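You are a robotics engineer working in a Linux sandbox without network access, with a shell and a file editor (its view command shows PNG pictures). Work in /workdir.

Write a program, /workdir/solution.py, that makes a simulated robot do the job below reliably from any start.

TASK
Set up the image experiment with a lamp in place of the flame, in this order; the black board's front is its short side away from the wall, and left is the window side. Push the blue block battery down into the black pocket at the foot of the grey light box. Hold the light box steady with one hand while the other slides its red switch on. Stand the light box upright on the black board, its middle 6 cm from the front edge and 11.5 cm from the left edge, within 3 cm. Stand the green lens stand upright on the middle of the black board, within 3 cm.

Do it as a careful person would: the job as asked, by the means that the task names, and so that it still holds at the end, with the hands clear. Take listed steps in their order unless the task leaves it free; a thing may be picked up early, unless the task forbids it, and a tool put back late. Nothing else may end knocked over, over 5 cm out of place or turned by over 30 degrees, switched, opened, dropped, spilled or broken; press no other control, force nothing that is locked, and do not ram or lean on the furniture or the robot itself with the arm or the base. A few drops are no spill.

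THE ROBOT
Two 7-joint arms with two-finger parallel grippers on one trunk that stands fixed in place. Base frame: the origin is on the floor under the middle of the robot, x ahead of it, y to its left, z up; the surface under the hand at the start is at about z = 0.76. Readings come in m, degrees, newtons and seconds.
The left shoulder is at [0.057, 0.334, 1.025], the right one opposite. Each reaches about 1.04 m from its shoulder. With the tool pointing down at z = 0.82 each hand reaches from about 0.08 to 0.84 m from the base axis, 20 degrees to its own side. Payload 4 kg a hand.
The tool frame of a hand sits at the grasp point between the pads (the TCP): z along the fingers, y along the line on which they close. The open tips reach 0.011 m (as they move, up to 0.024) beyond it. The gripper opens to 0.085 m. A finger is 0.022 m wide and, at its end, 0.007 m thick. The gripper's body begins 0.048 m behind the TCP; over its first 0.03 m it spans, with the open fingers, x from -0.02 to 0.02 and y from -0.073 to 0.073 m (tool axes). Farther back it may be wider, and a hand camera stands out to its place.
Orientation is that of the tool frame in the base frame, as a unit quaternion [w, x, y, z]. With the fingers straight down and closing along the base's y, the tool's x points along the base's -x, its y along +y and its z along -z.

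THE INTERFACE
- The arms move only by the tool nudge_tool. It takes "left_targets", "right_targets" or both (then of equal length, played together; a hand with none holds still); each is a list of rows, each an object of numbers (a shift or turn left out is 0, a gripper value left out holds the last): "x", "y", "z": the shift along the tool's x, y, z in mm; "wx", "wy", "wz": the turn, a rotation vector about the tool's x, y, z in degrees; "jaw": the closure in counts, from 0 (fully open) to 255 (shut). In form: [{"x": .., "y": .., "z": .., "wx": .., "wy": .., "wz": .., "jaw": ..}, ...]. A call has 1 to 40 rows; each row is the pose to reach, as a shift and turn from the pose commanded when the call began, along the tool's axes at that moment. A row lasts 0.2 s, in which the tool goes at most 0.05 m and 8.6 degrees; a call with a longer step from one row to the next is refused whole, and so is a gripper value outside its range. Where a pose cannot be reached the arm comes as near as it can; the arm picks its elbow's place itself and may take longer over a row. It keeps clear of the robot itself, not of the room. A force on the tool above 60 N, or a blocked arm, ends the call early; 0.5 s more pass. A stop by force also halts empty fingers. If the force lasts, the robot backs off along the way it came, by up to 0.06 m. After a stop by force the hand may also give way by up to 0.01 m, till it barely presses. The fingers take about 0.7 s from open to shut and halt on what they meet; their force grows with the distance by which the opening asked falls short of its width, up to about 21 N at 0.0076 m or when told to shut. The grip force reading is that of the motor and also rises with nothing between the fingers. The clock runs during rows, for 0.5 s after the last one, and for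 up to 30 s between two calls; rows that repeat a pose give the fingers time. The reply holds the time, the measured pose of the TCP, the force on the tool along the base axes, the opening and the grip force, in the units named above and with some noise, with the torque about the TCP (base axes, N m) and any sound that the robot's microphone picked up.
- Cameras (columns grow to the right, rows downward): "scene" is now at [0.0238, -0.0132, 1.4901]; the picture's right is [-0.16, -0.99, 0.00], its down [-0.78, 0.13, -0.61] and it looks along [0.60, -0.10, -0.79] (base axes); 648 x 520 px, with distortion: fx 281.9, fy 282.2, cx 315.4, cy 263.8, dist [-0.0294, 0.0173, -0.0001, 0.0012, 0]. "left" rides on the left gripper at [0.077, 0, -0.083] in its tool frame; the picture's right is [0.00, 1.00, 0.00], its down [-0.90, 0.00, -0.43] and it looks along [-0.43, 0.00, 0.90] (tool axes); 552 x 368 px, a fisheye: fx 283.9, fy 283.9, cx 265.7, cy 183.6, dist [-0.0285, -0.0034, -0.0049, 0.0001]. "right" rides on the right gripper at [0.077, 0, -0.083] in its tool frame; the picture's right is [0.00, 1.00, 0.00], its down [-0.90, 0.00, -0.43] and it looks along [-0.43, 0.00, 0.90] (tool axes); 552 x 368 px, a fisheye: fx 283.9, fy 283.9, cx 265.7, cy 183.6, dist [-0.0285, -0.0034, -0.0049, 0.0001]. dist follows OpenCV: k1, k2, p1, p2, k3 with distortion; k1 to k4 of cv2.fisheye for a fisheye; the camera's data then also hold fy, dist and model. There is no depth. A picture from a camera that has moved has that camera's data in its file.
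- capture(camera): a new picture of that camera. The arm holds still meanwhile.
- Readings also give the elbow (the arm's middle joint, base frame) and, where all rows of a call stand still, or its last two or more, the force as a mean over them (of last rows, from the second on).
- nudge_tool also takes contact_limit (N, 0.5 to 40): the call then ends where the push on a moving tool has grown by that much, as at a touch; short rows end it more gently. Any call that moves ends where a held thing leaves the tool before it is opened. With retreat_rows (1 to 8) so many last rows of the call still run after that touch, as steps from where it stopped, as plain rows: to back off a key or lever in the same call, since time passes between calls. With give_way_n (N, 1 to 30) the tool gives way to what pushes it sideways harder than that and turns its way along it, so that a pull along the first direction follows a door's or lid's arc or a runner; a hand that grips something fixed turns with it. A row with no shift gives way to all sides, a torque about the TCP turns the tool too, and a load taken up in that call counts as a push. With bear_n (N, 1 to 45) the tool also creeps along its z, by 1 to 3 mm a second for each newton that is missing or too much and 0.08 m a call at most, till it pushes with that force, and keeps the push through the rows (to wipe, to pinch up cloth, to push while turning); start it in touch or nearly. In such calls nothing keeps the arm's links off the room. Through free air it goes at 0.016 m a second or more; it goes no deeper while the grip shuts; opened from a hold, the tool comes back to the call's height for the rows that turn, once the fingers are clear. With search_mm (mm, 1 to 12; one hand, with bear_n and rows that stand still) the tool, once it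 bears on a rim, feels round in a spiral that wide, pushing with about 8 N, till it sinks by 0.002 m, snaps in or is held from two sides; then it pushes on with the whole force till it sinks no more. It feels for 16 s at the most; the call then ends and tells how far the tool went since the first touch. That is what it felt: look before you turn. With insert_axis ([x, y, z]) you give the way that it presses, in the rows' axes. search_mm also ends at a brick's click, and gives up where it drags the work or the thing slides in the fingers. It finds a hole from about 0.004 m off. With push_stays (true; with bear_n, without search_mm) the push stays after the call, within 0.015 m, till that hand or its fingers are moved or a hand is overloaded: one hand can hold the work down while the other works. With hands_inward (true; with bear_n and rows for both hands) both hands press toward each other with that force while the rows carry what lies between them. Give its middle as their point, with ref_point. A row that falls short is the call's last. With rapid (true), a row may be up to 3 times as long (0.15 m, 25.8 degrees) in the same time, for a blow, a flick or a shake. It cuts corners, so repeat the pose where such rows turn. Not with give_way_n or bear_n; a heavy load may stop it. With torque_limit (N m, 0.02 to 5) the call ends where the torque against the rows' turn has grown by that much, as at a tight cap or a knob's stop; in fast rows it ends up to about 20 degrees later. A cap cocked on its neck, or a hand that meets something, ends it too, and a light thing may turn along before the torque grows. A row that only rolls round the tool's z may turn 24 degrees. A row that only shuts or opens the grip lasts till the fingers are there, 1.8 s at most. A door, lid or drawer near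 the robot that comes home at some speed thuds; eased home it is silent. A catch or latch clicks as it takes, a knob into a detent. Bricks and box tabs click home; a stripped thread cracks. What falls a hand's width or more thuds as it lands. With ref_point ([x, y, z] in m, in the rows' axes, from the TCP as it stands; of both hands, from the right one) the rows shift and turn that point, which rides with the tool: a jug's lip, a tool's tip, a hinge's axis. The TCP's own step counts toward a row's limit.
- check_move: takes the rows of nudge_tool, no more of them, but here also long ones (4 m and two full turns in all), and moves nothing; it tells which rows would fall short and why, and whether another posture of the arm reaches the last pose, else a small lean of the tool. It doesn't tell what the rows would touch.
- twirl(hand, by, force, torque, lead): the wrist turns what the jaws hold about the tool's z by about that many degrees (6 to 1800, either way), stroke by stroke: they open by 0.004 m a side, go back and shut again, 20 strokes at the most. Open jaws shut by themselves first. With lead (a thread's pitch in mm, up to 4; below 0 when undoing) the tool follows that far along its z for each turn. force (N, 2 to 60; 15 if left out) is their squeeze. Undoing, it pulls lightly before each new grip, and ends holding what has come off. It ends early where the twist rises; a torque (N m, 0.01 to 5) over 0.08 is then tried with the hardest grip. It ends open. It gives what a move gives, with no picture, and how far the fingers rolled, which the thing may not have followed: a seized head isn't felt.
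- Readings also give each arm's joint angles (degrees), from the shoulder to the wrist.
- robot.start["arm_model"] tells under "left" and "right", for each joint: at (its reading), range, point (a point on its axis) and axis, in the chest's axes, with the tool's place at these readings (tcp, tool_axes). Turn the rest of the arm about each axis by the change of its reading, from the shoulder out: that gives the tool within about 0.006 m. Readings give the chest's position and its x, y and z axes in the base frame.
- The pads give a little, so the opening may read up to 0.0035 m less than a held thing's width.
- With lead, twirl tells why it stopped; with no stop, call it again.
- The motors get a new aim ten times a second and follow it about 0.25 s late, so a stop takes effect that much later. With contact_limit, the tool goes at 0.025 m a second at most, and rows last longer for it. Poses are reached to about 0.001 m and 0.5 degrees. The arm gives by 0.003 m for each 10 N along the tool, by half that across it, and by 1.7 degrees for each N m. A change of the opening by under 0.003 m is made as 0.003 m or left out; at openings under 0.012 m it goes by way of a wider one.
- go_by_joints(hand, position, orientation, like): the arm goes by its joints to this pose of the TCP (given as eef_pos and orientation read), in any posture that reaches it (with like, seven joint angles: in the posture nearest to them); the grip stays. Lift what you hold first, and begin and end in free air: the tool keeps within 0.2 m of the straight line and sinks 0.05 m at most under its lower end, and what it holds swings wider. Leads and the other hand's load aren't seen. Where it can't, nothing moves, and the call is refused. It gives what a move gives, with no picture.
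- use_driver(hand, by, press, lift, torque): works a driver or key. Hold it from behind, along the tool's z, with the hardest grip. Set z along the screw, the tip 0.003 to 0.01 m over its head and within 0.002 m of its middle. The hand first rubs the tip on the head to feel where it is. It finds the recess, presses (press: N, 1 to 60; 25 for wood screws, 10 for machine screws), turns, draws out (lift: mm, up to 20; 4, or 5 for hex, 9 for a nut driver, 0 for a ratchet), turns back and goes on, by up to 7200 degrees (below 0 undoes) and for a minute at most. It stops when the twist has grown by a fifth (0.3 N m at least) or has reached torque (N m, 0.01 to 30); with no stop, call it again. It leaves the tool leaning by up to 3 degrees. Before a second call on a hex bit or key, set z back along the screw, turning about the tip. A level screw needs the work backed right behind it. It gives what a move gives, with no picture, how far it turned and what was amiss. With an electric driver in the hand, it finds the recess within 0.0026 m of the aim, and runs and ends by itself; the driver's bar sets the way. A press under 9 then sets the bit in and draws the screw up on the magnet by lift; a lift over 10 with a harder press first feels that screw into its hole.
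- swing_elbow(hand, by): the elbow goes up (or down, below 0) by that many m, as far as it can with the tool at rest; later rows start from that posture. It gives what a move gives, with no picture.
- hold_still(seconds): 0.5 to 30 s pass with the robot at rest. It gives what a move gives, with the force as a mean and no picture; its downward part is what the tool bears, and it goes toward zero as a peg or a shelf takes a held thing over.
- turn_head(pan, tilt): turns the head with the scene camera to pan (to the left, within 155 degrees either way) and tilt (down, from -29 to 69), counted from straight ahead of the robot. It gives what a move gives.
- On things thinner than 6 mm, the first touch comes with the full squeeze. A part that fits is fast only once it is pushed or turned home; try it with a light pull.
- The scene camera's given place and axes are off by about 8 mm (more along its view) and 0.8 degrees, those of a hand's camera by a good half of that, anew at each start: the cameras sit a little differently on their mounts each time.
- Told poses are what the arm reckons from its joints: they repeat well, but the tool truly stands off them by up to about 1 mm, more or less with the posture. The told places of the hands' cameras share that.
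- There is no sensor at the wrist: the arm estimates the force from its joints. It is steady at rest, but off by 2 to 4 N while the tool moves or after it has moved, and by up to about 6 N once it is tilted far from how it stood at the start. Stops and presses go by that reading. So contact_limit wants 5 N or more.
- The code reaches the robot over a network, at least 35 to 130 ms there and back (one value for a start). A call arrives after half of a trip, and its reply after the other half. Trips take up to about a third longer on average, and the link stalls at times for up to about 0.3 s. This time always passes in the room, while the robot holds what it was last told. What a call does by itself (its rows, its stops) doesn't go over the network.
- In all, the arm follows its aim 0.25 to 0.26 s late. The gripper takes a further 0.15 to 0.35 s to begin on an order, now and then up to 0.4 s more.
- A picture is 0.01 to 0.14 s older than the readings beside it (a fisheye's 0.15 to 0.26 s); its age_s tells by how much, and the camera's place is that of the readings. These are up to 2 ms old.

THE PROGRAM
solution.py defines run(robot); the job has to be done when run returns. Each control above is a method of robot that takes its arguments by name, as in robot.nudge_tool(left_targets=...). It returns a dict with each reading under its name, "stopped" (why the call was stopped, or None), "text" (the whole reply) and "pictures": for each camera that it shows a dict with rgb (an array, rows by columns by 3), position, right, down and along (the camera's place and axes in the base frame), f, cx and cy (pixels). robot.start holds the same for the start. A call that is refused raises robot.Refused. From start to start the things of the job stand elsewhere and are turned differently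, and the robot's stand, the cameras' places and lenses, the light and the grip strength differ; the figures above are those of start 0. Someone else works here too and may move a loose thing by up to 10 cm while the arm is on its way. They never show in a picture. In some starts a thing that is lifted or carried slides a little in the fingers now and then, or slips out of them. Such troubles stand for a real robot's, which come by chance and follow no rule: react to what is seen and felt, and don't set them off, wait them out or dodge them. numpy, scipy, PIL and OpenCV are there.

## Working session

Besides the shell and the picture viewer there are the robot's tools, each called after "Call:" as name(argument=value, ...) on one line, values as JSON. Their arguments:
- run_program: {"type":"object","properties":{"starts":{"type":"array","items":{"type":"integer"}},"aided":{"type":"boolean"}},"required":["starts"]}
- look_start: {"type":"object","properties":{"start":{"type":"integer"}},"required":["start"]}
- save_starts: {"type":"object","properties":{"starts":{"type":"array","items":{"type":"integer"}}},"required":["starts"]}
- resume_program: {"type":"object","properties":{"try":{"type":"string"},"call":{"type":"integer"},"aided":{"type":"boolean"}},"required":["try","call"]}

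Start 0 reads:
t: 0.0
left_eef_pos: [0.3888, 0.2463, 1.1458]
left_orientation: [0.0, 0.0, 1.0, 0.0]
left_contact_force: [0.0, 0.0, 0.0]
left_torque: [0.0, 0.0, 0.0]
left_width: 0.0852
left_gripper_force: 0.1
left_joint angles: [-34.3, 7.8, -56.0, 83.3, 6.5, 92.3, 158.8]
left_elbow: [0.0978, 0.3659, 1.4419]
right_eef_pos: [0.4382, -0.1379, 1.113]
right_orientation: [0.0, 0.0, 1.0, 0.0]
right_contact_force: [0.0, 0.0, 0.0]
right_torque: [0.0, 0.0, 0.0]
right_width: 0.0852
right_gripper_force: 0.2
right_joint angles: [2.8, 18.4, -34.9, 75.5, 10.4, 89.3, 143.6]
right_elbow: [0.1891, -0.33, 1.425]
chest position: [-0.0003, -0.0002, 1.0249]
chest axes: [[1.0, -0.0002, 0.0], [0.0002, 1.0, 0.0], [0.0, 0.0, 1.0]]
head pan, tilt: [-9.4, 52.6]
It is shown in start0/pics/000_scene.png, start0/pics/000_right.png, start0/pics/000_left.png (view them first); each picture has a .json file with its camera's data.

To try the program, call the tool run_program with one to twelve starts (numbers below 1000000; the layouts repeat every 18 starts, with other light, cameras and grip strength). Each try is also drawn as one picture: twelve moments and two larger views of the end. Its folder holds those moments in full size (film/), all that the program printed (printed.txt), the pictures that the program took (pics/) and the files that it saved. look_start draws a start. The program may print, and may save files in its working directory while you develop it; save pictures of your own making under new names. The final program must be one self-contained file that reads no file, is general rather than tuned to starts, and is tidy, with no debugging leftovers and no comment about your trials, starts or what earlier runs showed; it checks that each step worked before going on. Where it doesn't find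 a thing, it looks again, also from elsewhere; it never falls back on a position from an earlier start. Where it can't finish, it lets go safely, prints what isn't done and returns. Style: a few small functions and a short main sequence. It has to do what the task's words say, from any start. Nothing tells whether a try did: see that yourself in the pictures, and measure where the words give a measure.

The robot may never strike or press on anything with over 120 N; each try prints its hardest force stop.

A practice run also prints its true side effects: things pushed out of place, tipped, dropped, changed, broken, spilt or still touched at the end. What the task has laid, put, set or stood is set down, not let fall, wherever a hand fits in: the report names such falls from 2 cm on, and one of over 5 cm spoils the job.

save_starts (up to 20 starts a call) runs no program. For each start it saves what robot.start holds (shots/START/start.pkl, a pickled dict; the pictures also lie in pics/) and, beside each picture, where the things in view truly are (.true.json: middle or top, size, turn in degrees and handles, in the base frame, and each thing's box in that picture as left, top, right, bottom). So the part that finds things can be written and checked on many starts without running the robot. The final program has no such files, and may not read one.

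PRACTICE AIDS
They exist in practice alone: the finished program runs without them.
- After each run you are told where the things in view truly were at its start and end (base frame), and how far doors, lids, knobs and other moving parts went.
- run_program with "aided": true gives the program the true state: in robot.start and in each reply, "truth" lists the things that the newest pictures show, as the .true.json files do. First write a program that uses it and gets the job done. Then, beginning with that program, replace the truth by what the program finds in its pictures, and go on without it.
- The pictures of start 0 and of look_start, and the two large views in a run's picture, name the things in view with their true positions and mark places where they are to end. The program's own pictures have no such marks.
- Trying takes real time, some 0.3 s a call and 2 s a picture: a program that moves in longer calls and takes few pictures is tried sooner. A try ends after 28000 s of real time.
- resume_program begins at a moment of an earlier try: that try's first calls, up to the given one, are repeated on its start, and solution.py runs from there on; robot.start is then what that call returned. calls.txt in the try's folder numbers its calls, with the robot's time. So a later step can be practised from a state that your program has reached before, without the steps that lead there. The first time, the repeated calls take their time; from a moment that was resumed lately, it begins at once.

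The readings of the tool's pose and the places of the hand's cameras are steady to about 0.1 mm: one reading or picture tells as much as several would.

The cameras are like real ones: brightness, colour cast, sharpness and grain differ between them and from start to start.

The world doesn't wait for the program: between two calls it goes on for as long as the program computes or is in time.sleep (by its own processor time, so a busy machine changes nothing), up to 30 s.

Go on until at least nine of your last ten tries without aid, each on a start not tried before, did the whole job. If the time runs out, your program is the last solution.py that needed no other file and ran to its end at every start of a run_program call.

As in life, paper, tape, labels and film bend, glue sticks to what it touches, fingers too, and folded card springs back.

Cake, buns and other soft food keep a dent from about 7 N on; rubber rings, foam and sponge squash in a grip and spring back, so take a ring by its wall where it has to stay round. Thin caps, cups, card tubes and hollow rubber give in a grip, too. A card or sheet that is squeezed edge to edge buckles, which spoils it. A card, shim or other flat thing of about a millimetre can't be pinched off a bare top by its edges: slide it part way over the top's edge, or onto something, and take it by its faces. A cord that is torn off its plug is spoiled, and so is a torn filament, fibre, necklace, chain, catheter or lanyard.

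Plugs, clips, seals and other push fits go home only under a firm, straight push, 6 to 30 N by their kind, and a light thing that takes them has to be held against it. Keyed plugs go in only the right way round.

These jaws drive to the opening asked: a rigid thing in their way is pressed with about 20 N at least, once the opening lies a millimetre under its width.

```bash
cd /workdir; ls -laR . | head -50; for f in start0/pics/*.json; do echo $f; cat $f; echo; done; nproc; python3 -c "import cv2,scipy,numpy;print(cv2.__version__,scipy.__version__,numpy.__version__)"
```

```text
.:
total 16
drwxr-xr-x  4 agent agent 4096 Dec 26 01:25 .
drwxr-xr-x 22 root  root  4096 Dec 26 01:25 ..
drwxr-xr-x  2 agent agent 4096 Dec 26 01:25 pics
drwxr-xr-x  3 agent agent 4096 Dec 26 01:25 start0

./pics:
total 8
drwxr-xr-x 2 agent agent 4096 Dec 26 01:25 .
drwxr-xr-x 4 agent agent 4096 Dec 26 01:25 ..

./start0:
total 12
drwxr-xr-x 3 agent agent 4096 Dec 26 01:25 .
drwxr-xr-x 4 agent agent 4096 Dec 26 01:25 ..
drwxr-xr-x 2 agent agent 4096 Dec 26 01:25 pics

./start0/pics:
total 996
drwxr-xr-x 2 agent agent   4096 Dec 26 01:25 .
drwxr-xr-x 3 agent agent   4096 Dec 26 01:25 ..
-rw-r--r-- 1 agent agent    275 Jan  1  1970 000_left.json
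-rw-r--r-- 1 agent agent 253905 Jan  1  1970 000_left.png
-rw-r--r-- 1 agent agent    276 Jan  1  1970 000_right.json
-rw-r--r-- 1 agent agent 314846 Jan  1  1970 000_right.png
-rw-r--r-- 1 agent agent    277 Jan  1  1970 000_scene.json
-rw-r--r-- 1 agent agent 429721 Jan  1  1970 000_scene.png
start0/pics/000_left.json
{"position": [0.3125, 0.2474, 1.2287], "right": [-0.0006, 1.0, -0.0009], "down": [0.9032, 0.0009, 0.4291], "along": [0.4291, -0.0006, -0.9032], "f": 283.9, "cx": 265.7, "cy": 183.6, "fy": 283.9, "dist": [-0.0285, -0.0034, -0.0049, 0.0001], "model": "fisheye", "age_s": 0.203}
start0/pics/000_right.json
{"position": [0.3611, -0.1375, 1.1956], "right": [-0.0011, 1.0, -0.0006], "down": [0.9032, 0.0013, 0.4293], "along": [0.4293, -0.0001, -0.9032], "f": 283.9, "cx": 265.7, "cy": 183.6, "fy": 283.9, "dist": [-0.0285, -0.0034, -0.0049, 0.0001], "model": "fisheye", "age_s": 0.234}
start0/pics/000_scene.json
{"position": [0.0238, -0.0132, 1.4901], "right": [-0.1636, -0.9865, 0.0], "down": [-0.7841, 0.13, -0.6068], "along": [0.5986, -0.0993, -0.7948], "f": 281.9, "cx": 315.4, "cy": 263.8, "fy": 282.2, "dist": [-0.0294, 0.0173, -0.0001, 0.0012, 0], "model": "radial", "age_s": 0.015}
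2
4.12.0 1.16.1 2.3.5
```

View /workdir/start0/pics/000_scene.png

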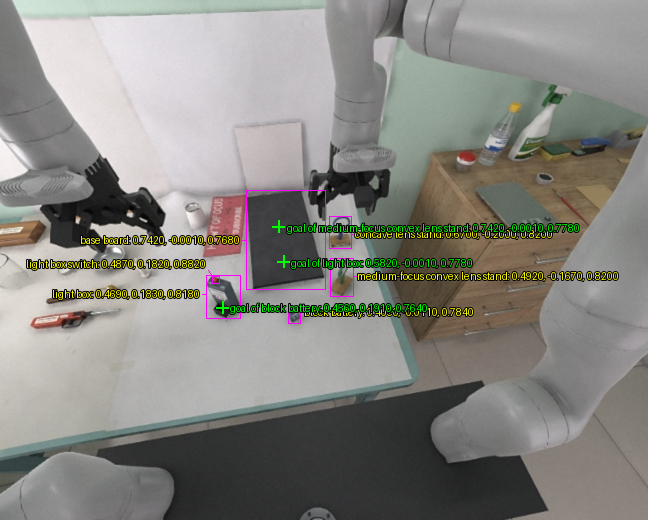

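View /workdir/start0/pics/000_right.png

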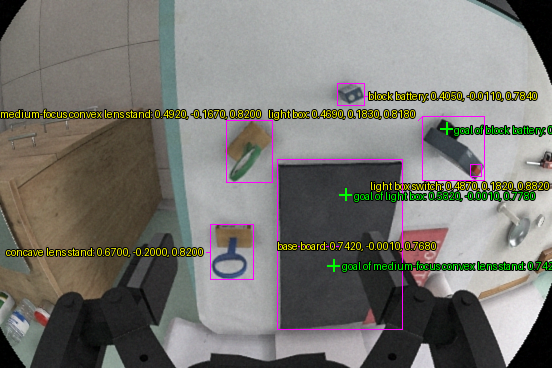

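View /workdir/start0/pics/000_left.png

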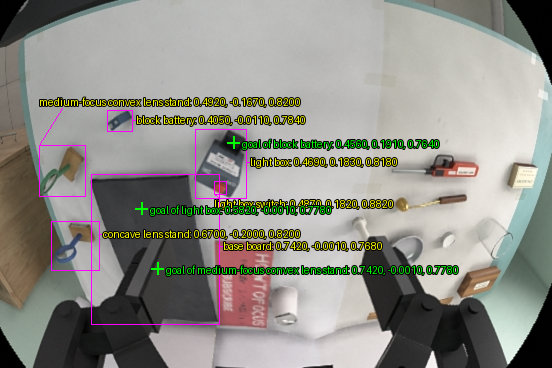

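Call:
save_starts(starts=[0,1,2,3,4,5,6,7,8,9,10,11,12,13,14,15,16,17])

```text
shots/0: start.pkl, pics/000_scene.true.json, pics/000_right.true.json, pics/000_left.true.json
shots/1: start.pkl, pics/000_scene.true.json, pics/000_right.true.json, pics/000_left.true.json
shots/2: start.pkl, pics/000_scene.true.json, pics/000_right.true.json, pics/000_left.true.json
shots/3: start.pkl, pics/000_scene.true.json, pics/000_right.true.json, pics/000_left.true.json
shots/4: start.pkl, pics/000_scene.true.json, pics/000_right.true.json, pics/000_left.true.json
shots/5: start.pkl, pics/000_scene.true.json, pics/000_right.true.json, pics/000_left.true.json
shots/6: start.pkl, pics/000_scene.true.json, pics/000_right.true.json, pics/000_left.true.json
shots/7: start.pkl, pics/000_scene.true.json, pics/000_right.true.json, pics/000_left.true.json
shots/8: start.pkl, pics/000_scene.true.json, pics/000_right.true.json, pics/000_left.true.json
shots/9: start.pkl, pics/000_scene.true.json, pics/000_right.true.json, pics/000_left.true.json
shots/10: start.pkl, pics/000_scene.true.json, pics/000_right.true.json, pics/000_left.true.json
shots/11: start.pkl, pics/000_scene.true.json, pics/000_right.true.json, pics/000_left.true.json
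shots/12: start.pkl, pics/000_scene.true.json, pics/000_right.true.json, pics/000_left.true.json
shots/13: start.pkl, pics/000_scene.true.json, pics/000_right.true.json, pics/000_left.true.json
shots/14: start.pkl, pics/000_scene.true.json, pics/000_right.true.json, pics/000_left.true.json
shots/15: start.pkl, pics/000_scene.true.json, pics/000_right.true.json, pics/000_left.true.json
shots/16: start.pkl, pics/000_scene.true.json, pics/000_right.true.json, pics/000_left.true.json
shots/17: start.pkl, pics/000_scene.true.json, pics/000_right.true.json, pics/000_left.true.json
```

```bash
cd /workdir; ls -R shots/0; for f in shots/0/pics/*.true.json; do echo $f; cat $f; echo; done; python3 -c "
import pickle
d=pickle.load(open('shots/0/start.pkl','rb'))
for k,v in d.items():
    if k=='pictures':
        for c,p in v.items(): print(c,{a:(b.shape if hasattr(b,'shape') and a=='rgb' else b) for a,b in p.items()})
    else: print(repr(k),v)
"
```

```text
shots/0:
pics
start.pkl

shots/0/pics:
000_left.json
000_left.png
000_left.true.json
000_right.json
000_right.png
000_right.true.json
000_scene.json
000_scene.png
000_scene.true.json
shots/0/pics/000_left.true.json
{"time_s": 0.0, "things": [{"name": "block battery", "centre": [0.405, -0.011, 0.784], "size": [0.026, 0.018, 0.048], "yaw": -63.0, "tilt": 0, "foot_top_z": [0.76, 0.808], "box": [107, 110, 132, 131]}, {"name": "light box battery well", "top": [0.456, 0.191, 0.764], "size": [0.03, 0.02], "yaw": -120.0}, {"name": "light box", "centre": [0.469, 0.183, 0.818], "size": [0.06, 0.057, 0.116], "yaw": -120.0, "tilt": 0, "foot_top_z": [0.76, 0.876], "box": [195, 129, 246, 198]}, {"name": "light box switch", "centre": [0.487, 0.182, 0.882], "handles": [[0.487, 0.182, 0.882]], "moves": "slides", "axis": [-0.5, -0.87, 0.0], "now":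 0.0, "shut_open": [0.0, 0.016], "box": [214, 181, 226, 194]}, {"name": "base board", "centre": [0.742, -0.001, 0.768], "size": [0.222, 0.433, 0.015], "yaw": 92.0, "tilt": 0, "foot_top_z": [0.76, 0.775], "box": [91, 174, 219, 324]}, {"name": "medium-focus convex lens stand", "centre": [0.492, -0.167, 0.82], "size": [0.066, 0.044, 0.12], "yaw": 137.0, "tilt": 0, "foot_top_z": [0.76, 0.88], "box": [39, 145, 85, 196]}, {"name": "concave lens stand", "centre": [0.67, -0.2, 0.82], "size": [0.066, 0.044, 0.12], "yaw": -90.0, "tilt": 0, "foot_top_z": [0.76, 0.88], "box": [51, 221, 99, 270]}]}
shots/0/pics/000_right.true.json
{"time_s": 0.0, "things": [{"name": "block battery", "centre": [0.405, -0.011, 0.784], "size": [0.026, 0.018, 0.048], "yaw": -63.0, "tilt": 0, "foot_top_z": [0.76, 0.808], "box": [337, 83, 364, 105]}, {"name": "light box battery well", "top": [0.456, 0.191, 0.764], "size": [0.03, 0.02], "yaw": -120.0}, {"name": "light box", "centre": [0.469, 0.183, 0.818], "size": [0.06, 0.057, 0.116], "yaw": -120.0, "tilt": 0, "foot_top_z": [0.76, 0.876], "box": [422, 116, 484, 180]}, {"name": "light box switch", "centre": [0.487, 0.182, 0.882], "handles": [[0.487, 0.182, 0.882]], "moves": "slides", "axis": [-0.5, -0.87, 0.0], "now": 0.0, "shut_open": [0.0, 0.016], "box": [470, 164, 481, 176]}, {"name": "base board", "centre": [0.742, -0.001, 0.768], "size": [0.222, 0.433, 0.015], "yaw": 92.0, "tilt": 0, "foot_top_z": [0.76, 0.775], "box": [277, 159, 402, 329]}, {"name": "medium-focus convex lens stand", "centre": [0.492, -0.167, 0.82], "size": [0.066, 0.044, 0.12], "yaw": 137.0, "tilt": 0, "foot_top_z": [0.76, 0.88], "box": [226, 120, 272, 182]}, {"name": "concave lens stand", "centre": [0.67, -0.2, 0.82], "size": [0.066, 0.044, 0.12], "yaw": -90.0, "tilt": 0, "foot_top_z":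 [0.76, 0.88], "box": [210, 224, 253, 279]}]}
shots/0/pics/000_scene.true.json
{"time_s": 0.0, "things": [{"name": "block battery", "centre": [0.405, -0.011, 0.784], "size": [0.026, 0.018, 0.048], "yaw": -63.0, "tilt": 0, "foot_top_z": [0.76, 0.808], "box": [288, 306, 300, 323]}, {"name": "light box battery well", "top": [0.456, 0.191, 0.764], "size": [0.03, 0.02], "yaw": -120.0}, {"name": "light box", "centre": [0.469, 0.183, 0.818], "size": [0.06, 0.057, 0.116], "yaw": -120.0, "tilt": 0, "foot_top_z": [0.76, 0.876], "box": [206, 275, 240, 318]}, {"name": "light box switch", "centre": [0.487, 0.182, 0.882], "handles": [[0.487, 0.182, 0.882]], "moves": "slides", "axis": [-0.5, -0.87, 0.0], "now": 0.0, "shut_open": [0.0, 0.016], "box": [212, 276, 219, 283]}, {"name": "base board", "centre": [0.742, -0.001, 0.768], "size": [0.222, 0.433, 0.015], "yaw": 92.0, "tilt": 0, "foot_top_z": [0.76, 0.775], "box": [246, 190, 325, 289]}, {"name": "medium-focus convex lens stand", "centre": [0.492, -0.167, 0.82], "size": [0.066, 0.044, 0.12], "yaw": 137.0, "tilt": 0, "foot_top_z": [0.76, 0.88], "box": [330, 258, 353, 296]}, {"name": "concave lens stand", "centre": [0.67, -0.2, 0.82], "size": [0.066, 0.044, 0.12], "yaw": -90.0, "tilt": 0, "foot_top_z": [0.76, 0.88], "box": [329, 216, 351, 248]}]}
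'stopped' None
'text' t: 0.0
left_eef_pos: [0.3888, 0.2463, 1.1458]
left_orientation: [0.0, 0.0, 1.0, 0.0]
left_contact_force: [0.0, 0.0, 0.0]
left_torque: [0.0, 0.0, 0.0]
left_width: 0.0852
left_gripper_force: 0.1
left_joint angles: [-34.3, 7.8, -56.0, 83.3, 6.5, 92.3, 158.8]
left_elbow: [0.0978, 0.3659, 1.4419]
right_eef_pos: [0.4382, -0.1379, 1.113]
right_orientation: [0.0, 0.0, 1.0, 0.0]
right_contact_force: [0.0, 0.0, 0.0]
right_torque: [0.0, 0.0, 0.0]
right_width: 0.0852
right_gripper_force: 0.2
right_joint angles: [2.8, 18.4, -34.9, 75.5, 10.4, 89.3, 143.6]
right_elbow: [0.1891, -0.33, 1.425]
chest position: [-0.0003, -0.0002, 1.0249]
chest axes: [[1.0, -0.0002, 0.0], [0.0002, 1.0, 0.0], [0.0, 0.0, 1.0]]
head pan, tilt: [-9.4, 52.6]
't' 0.0
'left_eef_pos' [0.3888, 0.2463, 1.1458]
'left_orientation' [0.0, 0.0, 1.0, 0.0]
'left_contact_force' [0.0, 0.0, 0.0]
'left_torque' [0.0, 0.0, 0.0]
'left_width' 0.0852
'left_gripper_force' 0.1
'left_joint angles' [-34.3, 7.8, -56.0, 83.3, 6.5, 92.3, 158.8]
'left_elbow' [0.0978, 0.3659, 1.4419]
'right_eef_pos' [0.4382, -0.1379, 1.113]
'right_orientation' [0.0, 0.0, 1.0, 0.0]
'right_contact_force' [0.0, 0.0, 0.0]
'right_torque' [0.0, 0.0, 0.0]
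'right_width' 0.0852
'right_gripper_force' 0.2
'right_joint angles' [2.8, 18.4, -34.9, 75.5, 10.4, 89.3, 143.6]
'right_elbow' [0.1891, -0.33, 1.425]
'chest position' [-0.0003, -0.0002, 1.0249]
'chest axes' [[1.0, -0.0002, 0.0], [0.0002, 1.0, 0.0], [0.0, 0.0, 1.0]]
'head pan, tilt' [-9.4, 52.6]
scene {'position': array([ 0.0238, -0.0132,  1.4901]), 'right': array([-0.1636, -0.9865,  0.    ]), 'down': array([-0.7841,  0.13  , -0.6068]), 'along': array([ 0.5986, -0.0993, -0.7948]), 'f': 281.9, 'cx': 315.4, 'cy': 263.8, 'fy': 282.2, 'dist': array([-0.0294,  0.0173, -0.0001,  0.0012,  0.    ]), 'model': 'radial', 'age_s': 0.015, 'rgb': (520, 648, 3)}
right {'position': array([ 0.3611, -0.1375,  1.1956]), 'right': array([-1.1e-03,  1.0e+00, -6.0e-04]), 'down': array([0.9032, 0.0013, 0.4293]), 'along': array([ 4.293e-01, -1.000e-04, -9.032e-01]), 'f': 283.9, 'cx': 265.7, 'cy': 183.6, 'fy': 283.9, 'dist': array([-0.0285, -0.0034, -0.0049,  0.0001]), 'model': 'fisheye', 'age_s': 0.234, 'rgb': (368, 552, 3)}
left {'position': array([0.3125, 0.2474, 1.2287]), 'right': array([-6.e-04,  1.e+00, -9.e-04]), 'down': array([9.032e-01, 9.000e-04, 4.291e-01]), 'along': array([ 4.291e-01, -6.000e-04, -9.032e-01]), 'f': 283.9, 'cx': 265.7, 'cy': 183.6, 'fy': 283.9, 'dist': array([-0.0285, -0.0034, -0.0049,  0.0001]), 'model': 'fisheye', 'age_s': 0.203, 'rgb': (368, 552, 3)}
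'arm_model' {'left': {'at': [-34.3, 7.83, -55.99, 83.34, 6.46, 92.26, 158.79], 'range': [[-175.0, 175.0], [-126.0, 126.0], [-175.0, 175.0], [2.0, 145.0], [-175.0, 175.0], [-117.0, 117.0], [-175.0, 175.0]], 'point': [[0.06, 0.33, -0.1284], [0.057, 0.3344, 0.0], [0.077, 0.3558, 0.2084], [0.0984, 0.3661, 0.4176], [0.2903, 0.2849, 0.4264], [0.3889, 0.2465, 0.4306], [0.3888, 0.2463, 0.2631]], 'axis': [[0.0, 0.0, -1.0], [-0.5635, 0.8261, 0.0], [0.1125, 0.0767, 0.9907], [0.3632, 0.9249, -0.1129], [0.9317, -0.3611, 0.0392], [0.3614, 0.9324, -0.0004], [-0.0003, -0.0003, -1.0]], 'slides': [False, False, False, False, False, False, False], 'tcp': [0.3887, 0.2463, 0.1211], 'tool_axes': [[-1.0, -0.0005, 0.0003], [-0.0005, 1.0, -0.0003], [-0.0003, -0.0003, -1.0]]}, 'right': {'at': [2.79, 18.4, -34.93, 75.47, 10.39, 89.31, 143.6], 'range': [[-175.0, 175.0], [-126.0, 126.0], [-175.0, 175.0], [2.0, 145.0], [-175.0, 175.0], [-117.0, 117.0], [-175.0, 175.0]], 'point': [[0.06, -0.33, -0.1284], [0.0603, -0.3354, 0.0], [0.1269, -0.3385, 0.1996], [0.1895, -0.3302, 0.4004], [0.3534, -0.2013, 0.399], [0.4385, -0.1382, 0.3977], [0.4383, -0.1381, 0.2302]], 'axis': [[0.0, 0.0, 1.0], [-0.0487, 0.9988, 0.0], [-0.3152, -0.0154, -0.9489], [-0.5827, 0.7924, 0.1807], [-0.8042, -0.5942, 0.0123], [-0.5942, 0.8043, 0.0004], [0.0005, -0.0002, 1.0]], 'slides': [False, False, False, False, False, False, False], 'tcp': [0.4382, -0.138, 0.0882], 'tool_axes': [[-1.0, -0.001, 0.0005], [-0.001, 1.0, 0.0002], [-0.0005, 0.0002, -1.0]]}}
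```

```bash
cd /workdir; cat > tab.py <<'E'
import json,glob,pickle,sys
for s in sorted(int(p.split('/')[1]) for p in glob.glob('shots/*')):
    T={}
    for c in ['scene','left','right']:
        for t in json.load(open(f'shots/{s}/pics/000_{c}.true.json'))['things']: T[t['name']]=t
    d=pickle.load(open(f'shots/{s}/start.pkl','rb'))
    print(s,d['left_eef_pos'],d['right_eef_pos'],d['head pan, tilt'])
    for n,t in T.items():
        print('   ',n[:28].ljust(28),t.get('centre',t.get('top')),t.get('size'),t.get('yaw'),t.get('tilt'),t.get('axis',''),t.get('foot_top_z',''))
E
python3 tab.py
python3 -c "
from PIL import Image
for k in range(3):
    W=Image.new('RGB',(648*3,520*2))
    for i in range(6):
        W.paste(Image.open(f'shots/{k*6+i}/pics/000_scene.png'),(648*(i%3),520*(i//3)))
    W.save(f'pics/sc{k}.png')
"
```

```text
0 [0.3888, 0.2463, 1.1458] [0.4382, -0.1379, 1.113] [-9.4, 52.6]
    block battery                [0.405, -0.011, 0.784] [0.026, 0.018, 0.048] -63.0 0  [0.76, 0.808]
    light box battery well       [0.456, 0.191, 0.764] [0.03, 0.02] -120.0 None  
    light box                    [0.469, 0.183, 0.818] [0.06, 0.057, 0.116] -120.0 0  [0.76, 0.876]
    light box switch             [0.487, 0.182, 0.882] None None None [-0.5, -0.87, 0.0] 
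    base board                   [0.742, -0.001, 0.768] [0.222, 0.433, 0.015] 92.0 0  [0.76, 0.775]
    medium-focus convex lens sta [0.492, -0.167, 0.82] [0.066, 0.044, 0.12] 137.0 0  [0.76, 0.88]
    concave lens stand           [0.67, -0.2, 0.82] [0.066, 0.044, 0.12] -90.0 0  [0.76, 0.88]
1 [0.3124, 0.2097, 1.2417] [0.4459, -0.1125, 1.1349] [9.5, 39.9]
    block battery                [0.466, 0.035, 0.784] [0.026, 0.018, 0.048] 146.0 0  [0.76, 0.808]
    light box battery well       [0.552, 0.207, 0.764] [0.03, 0.02] -100.0 None  
    light box                    [0.567, 0.204, 0.818] [0.06, 0.057, 0.116] -100.0 0  [0.76, 0.876]
    light box switch             [0.584, 0.209, 0.882] None None None [-0.18, -0.98, 0.0] 
    base board                   [0.813, -0.044, 0.768] [0.222, 0.433, 0.015] -92.0 0  [0.76, 0.775]
    medium-focus convex lens sta [0.55, -0.25, 0.82] [0.066, 0.044, 0.12] -90.0 0  [0.76, 0.88]
2 [0.4282, 0.168, 1.1128] [0.4115, -0.2065, 1.1534] [-15.8, 53.2]
    block battery                [0.485, -0.113, 0.784] [0.026, 0.018, 0.048] 119.0 0  [0.76, 0.808]
    light box battery well       [0.549, 0.122, 0.764] [0.03, 0.02] -21.0 None  
    light box                    [0.555, 0.136, 0.818] [0.06, 0.057, 0.116] -21.0 0  [0.76, 0.876]
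    light box switch             [0.553, 0.154, 0.882] None None None [0.93, -0.36, 0.0] 
    base board                   [0.813, -0.044, 0.768] [0.222, 0.433, 0.015] -92.0 0  [0.76, 0.775]
    medium-focus convex lens sta [0.554, -0.242, 0.82] [0.066, 0.044, 0.12] -158.0 0  [0.76, 0.88]
3 [0.3941, 0.237, 1.1129] [0.366, -0.0871, 1.184] [3.4, 57.1]
    block battery                [0.438, 0.127, 0.784] [0.026, 0.018, 0.048] -28.0 0  [0.76, 0.808]
    light box battery well       [0.546, 0.204, 0.764] [0.03, 0.02] -79.0 None  
    light box                    [0.561, 0.207, 0.818] [0.06, 0.057, 0.116] -79.0 0  [0.76, 0.876]
    light box switch             [0.576, 0.218, 0.882] None None None [0.19, -0.98, 0.0] 
    base board                   [0.789, -0.062, 0.768] [0.222, 0.433, 0.015] 93.0 0  [0.76, 0.775]
    medium-focus convex lens sta [0.55, -0.25, 0.82] [0.066, 0.044, 0.12] -90.0 0  [0.76, 0.88]
4 [0.4282, 0.1663, 1.1495] [0.3529, -0.1298, 1.1874] [-21.4, 54.4]
    block battery                [0.285, -0.01, 0.784] [0.026, 0.018, 0.048] 37.0 0  [0.76, 0.808]
    light box battery well       [0.522, 0.097, 0.764] [0.03, 0.02] -115.0 None  
    light box                    [0.535, 0.091, 0.818] [0.06, 0.057, 0.116] -115.0 0  [0.76, 0.876]
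    light box switch             [0.553, 0.091, 0.882] None None None [-0.43, -0.9, 0.0] 
    base board                   [0.813, -0.044, 0.768] [0.222, 0.433, 0.015] -92.0 0  [0.76, 0.775]
    medium-focus convex lens sta [0.541, -0.27, 0.82] [0.066, 0.044, 0.12] -25.0 0  [0.76, 0.88]
5 [0.4763, 0.3743, 1.1132] [0.3606, -0.1077, 1.1531] [16.6, 51.7]
    block battery                [0.503, 0.07, 0.784] [0.026, 0.018, 0.048] 180.0 0  [0.76, 0.808]
    light box battery well       [0.546, 0.262, 0.764] [0.03, 0.02] -152.0 None  
    light box                    [0.553, 0.249, 0.818] [0.06, 0.057, 0.116] -152.0 0  [0.76, 0.876]
    light box switch             [0.568, 0.238, 0.882] None None None [-0.89, -0.46, 0.0] 
    base board                   [0.813, 0.006, 0.768] [0.222, 0.433, 0.015] -92.0 0  [0.76, 0.775]
    medium-focus convex lens sta [0.561, -0.171, 0.82] [0.066, 0.044, 0.12] 123.0 0  [0.76, 0.88]
    candle                       [0.68, 0.44, 0.804] [0.031, 0.031, 0.088] -70.0 0  [0.76, 0.847]
    lighter trigger              [0.538, 0.616, 0.77] None None None [0.0, 1.0, 0.0] 
    gas lighter                  [0.543, 0.601, 0.77] [0.227, 0.047, 0.02] -90.0 0  [0.76, 0.78]
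6 [0.3322, 0.1758, 1.1834] [0.3529, -0.1308, 1.1793] [-17.1, 50.5]
    block battery                [0.497, -0.068, 0.784] [0.026, 0.018, 0.048] 23.0 0  [0.76, 0.808]
    light box                    [0.554, 0.135, 0.818] [0.06, 0.057, 0.116] 114.0 0  [0.76, 0.876]
    light box switch             [0.542, 0.121, 0.882] None None None [-0.41, 0.91, 0.0] 
    base board                   [0.813, -0.094, 0.768] [0.222, 0.433, 0.015] -92.0 0  [0.76, 0.775]
    medium-focus convex lens sta [0.561, -0.274, 0.82] [0.066, 0.044, 0.12] 170.0 0  [0.76, 0.88]
7 [0.4201, 0.1876, 1.143] [0.3329, -0.1754, 1.2208] [-19.0, 60.7]
    block battery                [0.251, -0.012, 0.784] [0.026, 0.018, 0.048] 71.0 0  [0.76, 0.808]
    light box                    [0.491, 0.134, 0.818] [0.06, 0.057, 0.116] 138.0 0  [0.76, 0.876]
    light box switch             [0.486, 0.117, 0.882] None None None [-0.74, 0.67, 0.0] 
    base board                   [0.763, -0.094, 0.768] [0.222, 0.433, 0.015] -92.0 0  [0.76, 0.775]
    medium-focus convex lens sta [0.52, -0.32, 0.82] [0.066, 0.044, 0.12] 126.0 0  [0.76, 0.88]
    candle                       [0.63, 0.34, 0.804] [0.031, 0.031, 0.088] -70.0 0  [0.76, 0.847]
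8 [0.3884, 0.2463, 1.1567] [0.3608, -0.1079, 1.1862] [-0.2, 55.5]
    block battery                [0.461, -0.014, 0.784] [0.026, 0.018, 0.048] 148.0 0  [0.76, 0.808]
    light box battery well       [0.563, 0.162, 0.764] [0.03, 0.02] 24.0 None  
    light box                    [0.557, 0.176, 0.818] [0.06, 0.057, 0.116] 24.0 0  [0.76, 0.876]
    light box switch             [0.543, 0.188, 0.882] None None None [0.92, 0.4, 0.0] 
    base board                   [0.813, -0.044, 0.768] [0.222, 0.433, 0.015] -92.0 0  [0.76, 0.775]
    medium-focus convex lens sta [0.576, -0.24, 0.82] [0.066, 0.044, 0.12] 95.0 0  [0.76, 0.88]
9 [0.4101, 0.208, 1.159] [0.4198, -0.1895, 1.1131] [1.0, 55.1]
    block battery                [0.524, 0.097, 0.784] [0.026, 0.018, 0.048] 34.0 0  [0.76, 0.808]
    light box battery well       [0.614, 0.138, 0.764] [0.03, 0.02] -156.0 None  
    light box                    [0.62, 0.124, 0.818] [0.06, 0.057, 0.116] -156.0 0  [0.76, 0.876]
    light box switch             [0.634, 0.112, 0.882] None None None [-0.91, -0.41, 0.0] 
    base board                   [0.863, -0.044, 0.768] [0.222, 0.433, 0.015] -92.0 0  [0.76, 0.775]
    medium-focus convex lens sta [0.603, -0.233, 0.82] [0.066, 0.044, 0.12] 69.0 0  [0.76, 0.88]
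10 [0.3475, 0.1438, 1.1726] [0.4335, -0.1533, 1.1133] [-9.6, 46.3]
    block battery                [0.407, 0.109, 0.784] [0.026, 0.018, 0.048] -42.0 0  [0.76, 0.808]
    light box battery well       [0.544, 0.149, 0.764] [0.03, 0.02] -83.0 None  
    light box                    [0.559, 0.151, 0.818] [0.06, 0.057, 0.116] -83.0 0  [0.76, 0.876]
    light box switch             [0.574, 0.161, 0.882] None None None [0.13, -0.99, 0.0] 
    base board                   [0.813, -0.094, 0.768] [0.222, 0.433, 0.015] -92.0 0  [0.76, 0.775]
    medium-focus convex lens sta [0.564, -0.29, 0.82] [0.066, 0.044, 0.12] -179.0 0  [0.76, 0.88]
11 [0.4139, 0.1995, 1.1459] [0.4227, -0.1798, 1.1129] [4.9, 57.3]
    block battery                [0.527, 0.086, 0.784] [0.026, 0.018, 0.048] 24.0 0  [0.76, 0.808]
    light box battery well       [0.578, 0.139, 0.764] [0.03, 0.02] -87.0 None  
    light box                    [0.593, 0.14, 0.818] [0.06, 0.057, 0.116] -87.0 0  [0.76, 0.876]
    light box switch             [0.609, 0.149, 0.882] None None None [0.05, -1.0, 0.0] 
    base board                   [0.799, -0.029, 0.768] [0.222, 0.433, 0.015] 87.0 0  [0.76, 0.775]
    medium-focus convex lens sta [0.604, -0.229, 0.82] [0.066, 0.044, 0.12] -65.0 0  [0.76, 0.88]
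12 [0.418, 0.192, 1.1127] [0.438, -0.1404, 1.1128] [-16.7, 46.1]
    block battery                [0.484, 0.083, 0.784] [0.026, 0.018, 0.048] 74.0 0  [0.76, 0.808]
    light box battery well       [0.61, 0.089, 0.764] [0.03, 0.02] 34.0 None  
    light box                    [0.601, 0.101, 0.818] [0.06, 0.057, 0.116] 34.0 0  [0.76, 0.876]
    light box switch             [0.585, 0.11, 0.882] None None None [0.83, 0.56, 0.0] 
    base board                   [0.863, -0.094, 0.768] [0.222, 0.433, 0.015] -92.0 0  [0.76, 0.775]
    medium-focus convex lens sta [0.6, -0.3, 0.82] [0.066, 0.044, 0.12] -90.0 0  [0.76, 0.88]
13 [0.3787, 0.2612, 1.2031] [0.4408, -0.1301, 1.1126] [10.0, 47.5]
    block battery                [0.481, 0.009, 0.784] [0.026, 0.018, 0.048] -116.0 0  [0.76, 0.808]
    light box battery well       [0.616, 0.231, 0.764] [0.03, 0.02] -139.0 None  
    light box                    [0.626, 0.22, 0.818] [0.06, 0.057, 0.116] -139.0 0  [0.76, 0.876]
    light box switch             [0.642, 0.213, 0.882] None None None [-0.75, -0.66, 0.0] 
    base board                   [0.863, -0.044, 0.768] [0.222, 0.433, 0.015] -92.0 0  [0.76, 0.775]
    medium-focus convex lens sta [0.671, -0.227, 0.82] [0.066, 0.044, 0.12] 83.0 0  [0.76, 0.88]
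14 [0.4243, 0.1778, 1.1458] [0.3559, -0.122, 1.155] [1.3, 47.8]
    block battery                [0.347, 0.006, 0.784] [0.026, 0.018, 0.048] -47.0 0  [0.76, 0.808]
    light box battery well       [0.567, 0.123, 0.764] [0.03, 0.02] -163.0 None  
    light box                    [0.572, 0.109, 0.818] [0.06, 0.057, 0.116] -163.0 0  [0.76, 0.876]
    light box switch             [0.584, 0.095, 0.882] None None None [-0.96, -0.3, 0.0] 
    base board                   [0.772, -0.103, 0.768] [0.222, 0.433, 0.015] -89.0 0  [0.76, 0.775]
    medium-focus convex lens sta [0.545, -0.276, 0.82] [0.066, 0.044, 0.12] -133.0 0  [0.76, 0.88]
15 [0.3173, 0.2021, 1.2112] [0.3708, -0.0623, 1.1458] [-13.8, 58.2]
    block battery                [0.371, 0.078, 0.784] [0.026, 0.018, 0.048] -34.0 0  [0.76, 0.808]
    light box battery well       [0.551, 0.232, 0.764] [0.03, 0.02] -166.0 None  
    light box                    [0.555, 0.218, 0.818] [0.06, 0.057, 0.116] -166.0 0  [0.76, 0.876]
    light box switch             [0.566, 0.204, 0.882] None None None [-0.97, -0.25, 0.0] 
    base board                   [0.805, -0.022, 0.768] [0.222, 0.433, 0.015] 97.0 0  [0.76, 0.775]
    medium-focus convex lens sta [0.6, -0.2, 0.82] [0.066, 0.044, 0.12] -90.0 0  [0.76, 0.88]
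16 [0.4264, 0.1719, 1.1418] [0.4153, -0.1973, 1.1603] [-6.5, 49.4]
    block battery                [0.267, 0.044, 0.784] [0.026, 0.018, 0.048] 93.0 0  [0.76, 0.808]
    light box battery well       [0.493, 0.07, 0.764] [0.03, 0.02] 59.0 None  
    light box                    [0.48, 0.078, 0.818] [0.06, 0.057, 0.116] 59.0 0  [0.76, 0.876]
    light box switch             [0.462, 0.079, 0.882] None None None [0.51, 0.86, 0.0] 
    base board                   [0.763, -0.044, 0.768] [0.222, 0.433, 0.015] -92.0 0  [0.76, 0.775]
    medium-focus convex lens sta [0.491, -0.259, 0.82] [0.066, 0.044, 0.12] 164.0 0  [0.76, 0.88]
    concave lens stand           [0.67, -0.25, 0.82] [0.066, 0.044, 0.12] -90.0 0  [0.76, 0.88]
17 [0.3768, 0.2629, 1.1755] [0.4417, -0.1271, 1.1129] [3.1, 57.0]
    block battery                [0.28, 0.102, 0.784] [0.026, 0.018, 0.048] -1.0 0  [0.76, 0.808]
    light box battery well       [0.47, 0.171, 0.764] [0.03, 0.02] -71.0 None  
    light box                    [0.485, 0.176, 0.818] [0.06, 0.057, 0.116] -71.0 0  [0.76, 0.876]
    light box switch             [0.497, 0.189, 0.882] None None None [0.33, -0.95, 0.0] 
    base board                   [0.763, -0.044, 0.768] [0.222, 0.433, 0.015] -92.0 0  [0.76, 0.775]
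    medium-focus convex lens sta [0.533, -0.25, 0.82] [0.066, 0.044, 0.12] 0.0 0  [0.76, 0.88]
    concave lens stand           [0.67, -0.25, 0.82] [0.066, 0.044, 0.12] -90.0 0  [0.76, 0.88]
```

View /workdir/pics/sc0.png

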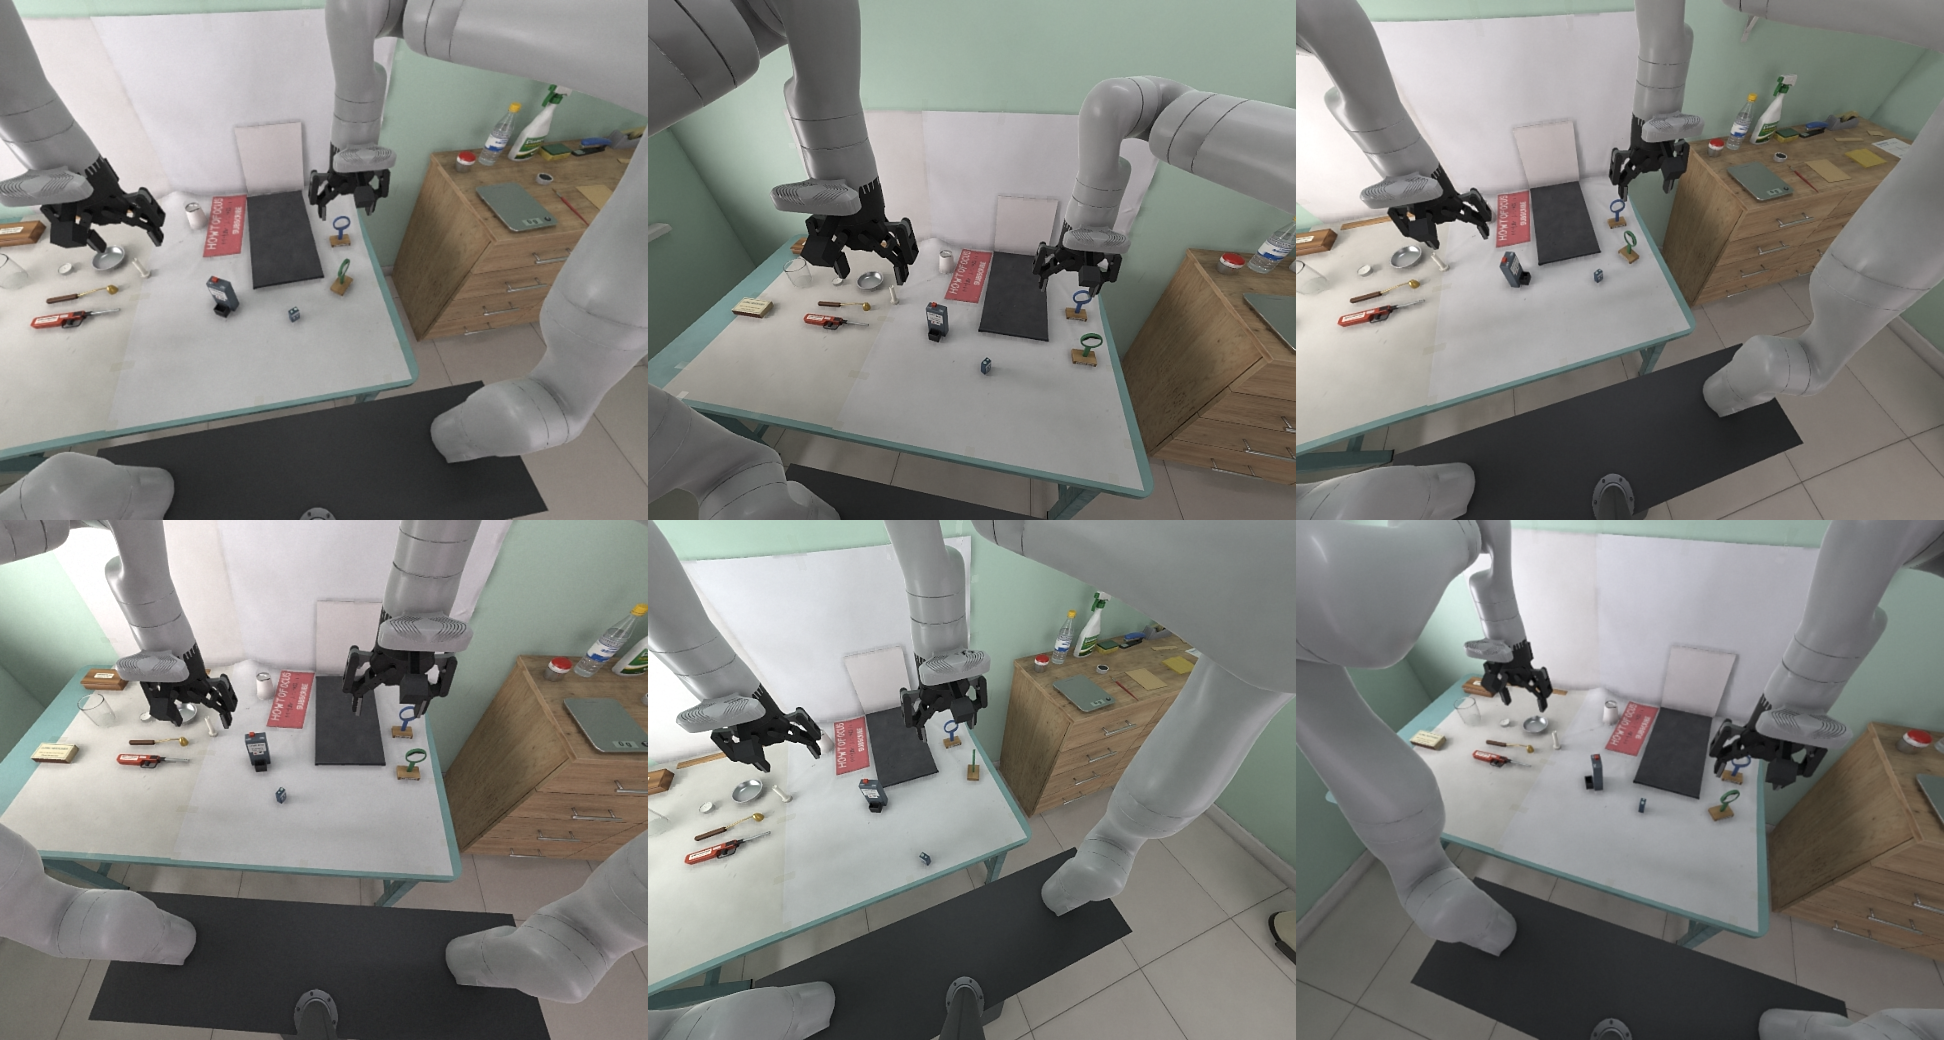

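```bash
mkdir -p /workdir/dev; cd /workdir; cat > dev/lib0.py <<'E'
import numpy as np, cv2, pickle
from scipy.spatial.transform import Rotation as Rot

def quat_R(q): return Rot.from_quat([q[1],q[2],q[3],q[0]]).as_matrix()
def R_quat(R):
    x,y,z,w=Rot.from_matrix(R).as_quat(); return [float(w),float(x),float(y),float(z)]
def Rz(d): return Rot.from_euler('z',d,degrees=True).as_matrix()
DOWN=np.diag([-1.,1,-1])
def down(yaw,pitch=0):
    # pitch>0: fingers lean toward heading
    return Rz(yaw)@Rot.from_euler('y',-pitch,degrees=True).as_matrix()@DOWN

class Bot:
    def __init__(s,robot):
        s.r=robot; s.last=robot.start
        s.cmd={h:s.pose(h) for h in('left','right')}
    def pose(s,h): return np.array(s.last[h+'_eef_pos']),quat_R(s.last[h+'_orientation'])
    def rows(s,h,p,R,step=0.04,turn=8,jaw=None):
        p0,R0=s.cmd[h]
        d=R0.T@(np.array(p)-p0); w=Rot.from_matrix(R0.T@R).as_rotvec(degrees=True)
        n=max(1,int(np.ceil(max(np.linalg.norm(d)/step,np.linalg.norm(w)/turn))))
        out=[]
        for i in range(1,n+1):
            r=dict(zip(('x','y','z','wx','wy','wz'),map(float,np.r_[d*1000,w]*i/n)))
            if jaw is not None: r['jaw']=jaw
            out.append(r)
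        return out
    def move(s,h,p,R,step=0.04,jaw=None,**kw):
        rows=s.rows(h,p,R,step,jaw=jaw)
        s.last=s.r.nudge_tool(**{h+'_targets':rows},**kw)
        s.cmd[h]=(np.array(p,float),R)
        q,Q=s.pose(h)
        e=np.linalg.norm(q-p); a=np.degrees(Rot.from_matrix(Q.T@R).magnitude())
        if s.last['stopped'] or e>0.004 or a>2:
            print('off',h,e,a,s.last['text']); s.cmd[h]=(q,Q)
        return s.last
    def joints(s,h,p,R,**kw):
        s.last=s.r.go_by_joints(hand=h,position=list(map(float,p)),orientation=R_quat(R),**kw)
        s.cmd[h]=(np.array(p,float),R)
E
cat dev/lib0.py > solution.py; cat >> solution.py <<'E'

def run(robot):
    b=Bot(robot)
    T={t['name']:t for t in robot.start['truth']}
    print(robot.start['truth'])
    box=np.array(T['light box']['centre']); bat=np.array(T['block battery']['centre']); lens=np.array(T['medium-focus convex lens stand']['centre'])
    def look(h,target,yaw,pitch,dist):
        R=down(yaw,pitch)
        along=R@np.array([-0.43,0,0.90]); along/=np.linalg.norm(along)
        a2=R@np.array([-0.2,0,0.98])
        cam=np.array(target)-along*dist
        p=cam-R@np.array([0.077,0,-0.083])
        print('look',h,p,yaw,pitch)
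        r=b.move(h,p,R)
        print(r['text'],list(r['pictures']))
        c=robot.capture(camera=h)
        print(c['text'],c.keys())
    look('left',box+[0,0,0.02],-30,0,0.25)
    look('left',box+[0,0,0.02],-30,-20,0.2)
    look('left',box+[0,0,0.0],-30,25,0.17)
    look('left',box+[0,0,0.0],-30,0,0.3)
    look('left',box+[0,0,0.0],-100,0,0.3)
    look('left',box+[0,0,0.0],-100,25,0.17)
    look('left',box+[0,0,0.0],-100,0,0.3)
    look('left',box+[0,0,0.0],30,0,0.3)
    look('left',box+[0,0,0.0],30,25,0.17)
    look('left',box+[0,0,0.0],30,0,0.3)
    look('right',bat,20,0,0.15)
    look('right',bat,20,25,0.13)
    look('right',bat,20,0,0.3)
    look('right',lens,0,0,0.25)
    look('right',lens,0,25,0.2)
E
```

```text
(no output)
```

Call:
run_program(starts=[0], aided=true)

```text
start 0: the program ran to its end; ended at 28 s after 30 calls; force stops 0; side effects: none; picture: runs/002_start0/film.png
truly, at the start (base frame, m): block battery middle [0.405, -0.011, 0.784], turned -63.0 degrees; light box battery well top [0.456, 0.191, 0.764], turned -120.0 degrees; light box middle [0.469, 0.183, 0.818], turned -120.0 degrees; light box switch middle [0.487, 0.182, 0.882], slid to 0.0 (shut 0.0, open 0.016); base board middle [0.742, -0.001, 0.768], turned 92.0 degrees; medium-focus convex lens stand middle [0.492, -0.167, 0.82], turned 137.0 degrees; concave lens stand middle [0.67, -0.2, 0.82], turned -90.0 degrees
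truly, at the end (base frame, m): block battery middle [0.405, -0.011, 0.784], turned -63.0 degrees; light box battery well top [0.456, 0.191, 0.764], turned -120.0 degrees; light box middle [0.469, 0.183, 0.818], turned -120.0 degrees; light box switch middle [0.487, 0.182, 0.882], slid to 0.0 (shut 0.0, open 0.016); base board middle [0.742, -0.001, 0.768], turned 92.0 degrees; medium-focus convex lens stand middle [0.492, -0.167, 0.82], turned 137.0 degrees; concave lens stand middle [0.67, -0.2, 0.82], turned -90.0 degrees; candle middle [0.63, 0.44, 0.804], turned -70.0 degrees
truly, parts that move: light box switch slides from 0 (shut) to 16 (open) mm: 0 at the start, 0 to 0 on the way, 0 at the end; lighter trigger slides from 0 (shut) to 8 (open) mm: -0 at the start, -0 to -0 on the way, -0 at the end; lens slit turns from 55 (shut) to 0 (open) degrees: 55 at the start, 55 to 55 on the way, 55 at the end

left_elbow: [0.3191, 0.4549, 1.332]
right_eef_pos: [0.3556, -0.0295, 0.9723]
right_orientation: [0.002, -0.174, 0.985, 0.0]
right_contact_force: [-0.4, 0.6, 0.2]
right_torque: [-0.2, 0.08, 0.09]
right_width: 0.0852
right_gripper_force: 0.1
right_joint angles: [19.8, 23.5, -36.0, 96.3, 15.1, 65.0, 140.2]
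right_elbow: [0.217, -0.2809, 1.412]
right joints allow a turn about the tool's z of: [360.0, -80.0]
chest position: [-0.0002, -0.0002, 1.0249]
chest axes: [[1.0, 0.0, -0.0001], [0.0, 1.0, 0.0], [0.0001, 0.0, 1.0]]
head pan, tilt: [-9.4, 52.6] []
taken dict_keys(['stopped', 'text', 'taken', 'truth', 'pictures'])
look right [ 0.46122482 -0.167       0.96257595] 0 0
t: 26.3
left_eef_pos: [0.4231, 0.1566, 1.0061]
left_orientation: [0.0, -0.256, 0.967, -0.003]
left_contact_force: [1.1, -0.6, 2.1]
left_torque: [0.27, 0.37, 0.1]
left_width: 0.0852
left_gripper_force: 0.0
left_joint angles: [-23.4, 43.9, -89.6, 95.0, 44.0, 85.8, 80.5]
left_elbow: [0.3191, 0.4549, 1.332]
right_eef_pos: [0.4613, -0.1675, 0.9627]
right_orientation: [-0.001, -0.001, 1.0, 0.002]
right_contact_force: [-0.5, 1.4, 0.4]
right_torque: [-0.09, -0.05, 0.08]
right_width: 0.0852
right_gripper_force: 0.1
right_joint angles: [2.5, 24.1, -27.3, 95.1, 11.8, 63.8, 147.1]
right_elbow: [0.229, -0.3289, 1.41]
right joints allow a turn about the tool's z of: [360.0, -80.0]
chest position: [-0.0003, -0.0001, 1.0249]
chest axes: [[1.0, 0.0, 0.0], [0.0, 1.0, -0.0001], [0.0, 0.0001, 1.0]]
head pan, tilt: [-9.4, 52.6] []
taken dict_keys(['stopped', 'text', 'taken', 'truth', 'pictures'])
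look right [ 0.44245501 -0.167       0.90443285] 0 25
t: 28.0
left_eef_pos: [0.4231, 0.1565, 1.006]
left_orientation: [-0.001, -0.256, 0.967, -0.003]
left_contact_force: [1.4, -0.6, 1.8]
left_torque: [0.24, 0.39, 0.1]
left_width: 0.0852
left_gripper_force: 0.0
left_joint angles: [-23.4, 43.9, -89.6, 94.9, 43.9, 85.8, 80.5]
left_elbow: [0.3191, 0.4549, 1.332]
right_eef_pos: [0.4426, -0.1671, 0.9044]
right_orientation: [0.216, 0.001, 0.976, -0.001]
right_contact_force: [0.1, 1.5, 0.3]
right_torque: [-0.18, 0.22, 0.0]
right_width: 0.0852
right_gripper_force: 0.2
right_joint angles: [28.2, 14.8, -5.5, 127.0, 42.3, 22.5, 109.4]
right_elbow: [0.157, -0.2841, 1.432]
right joints allow a turn about the tool's z of: [360.0, -80.0]
chest position: [-0.0003, -0.0002, 1.0249]
chest axes: [[1.0, 0.0, 0.0], [0.0, 1.0, 0.0], [0.0, 0.0, 1.0]]
head pan, tilt: [-9.4, 52.6] []
taken dict_keys(['stopped', 'text', 'taken', 'truth', 'pictures'])
```

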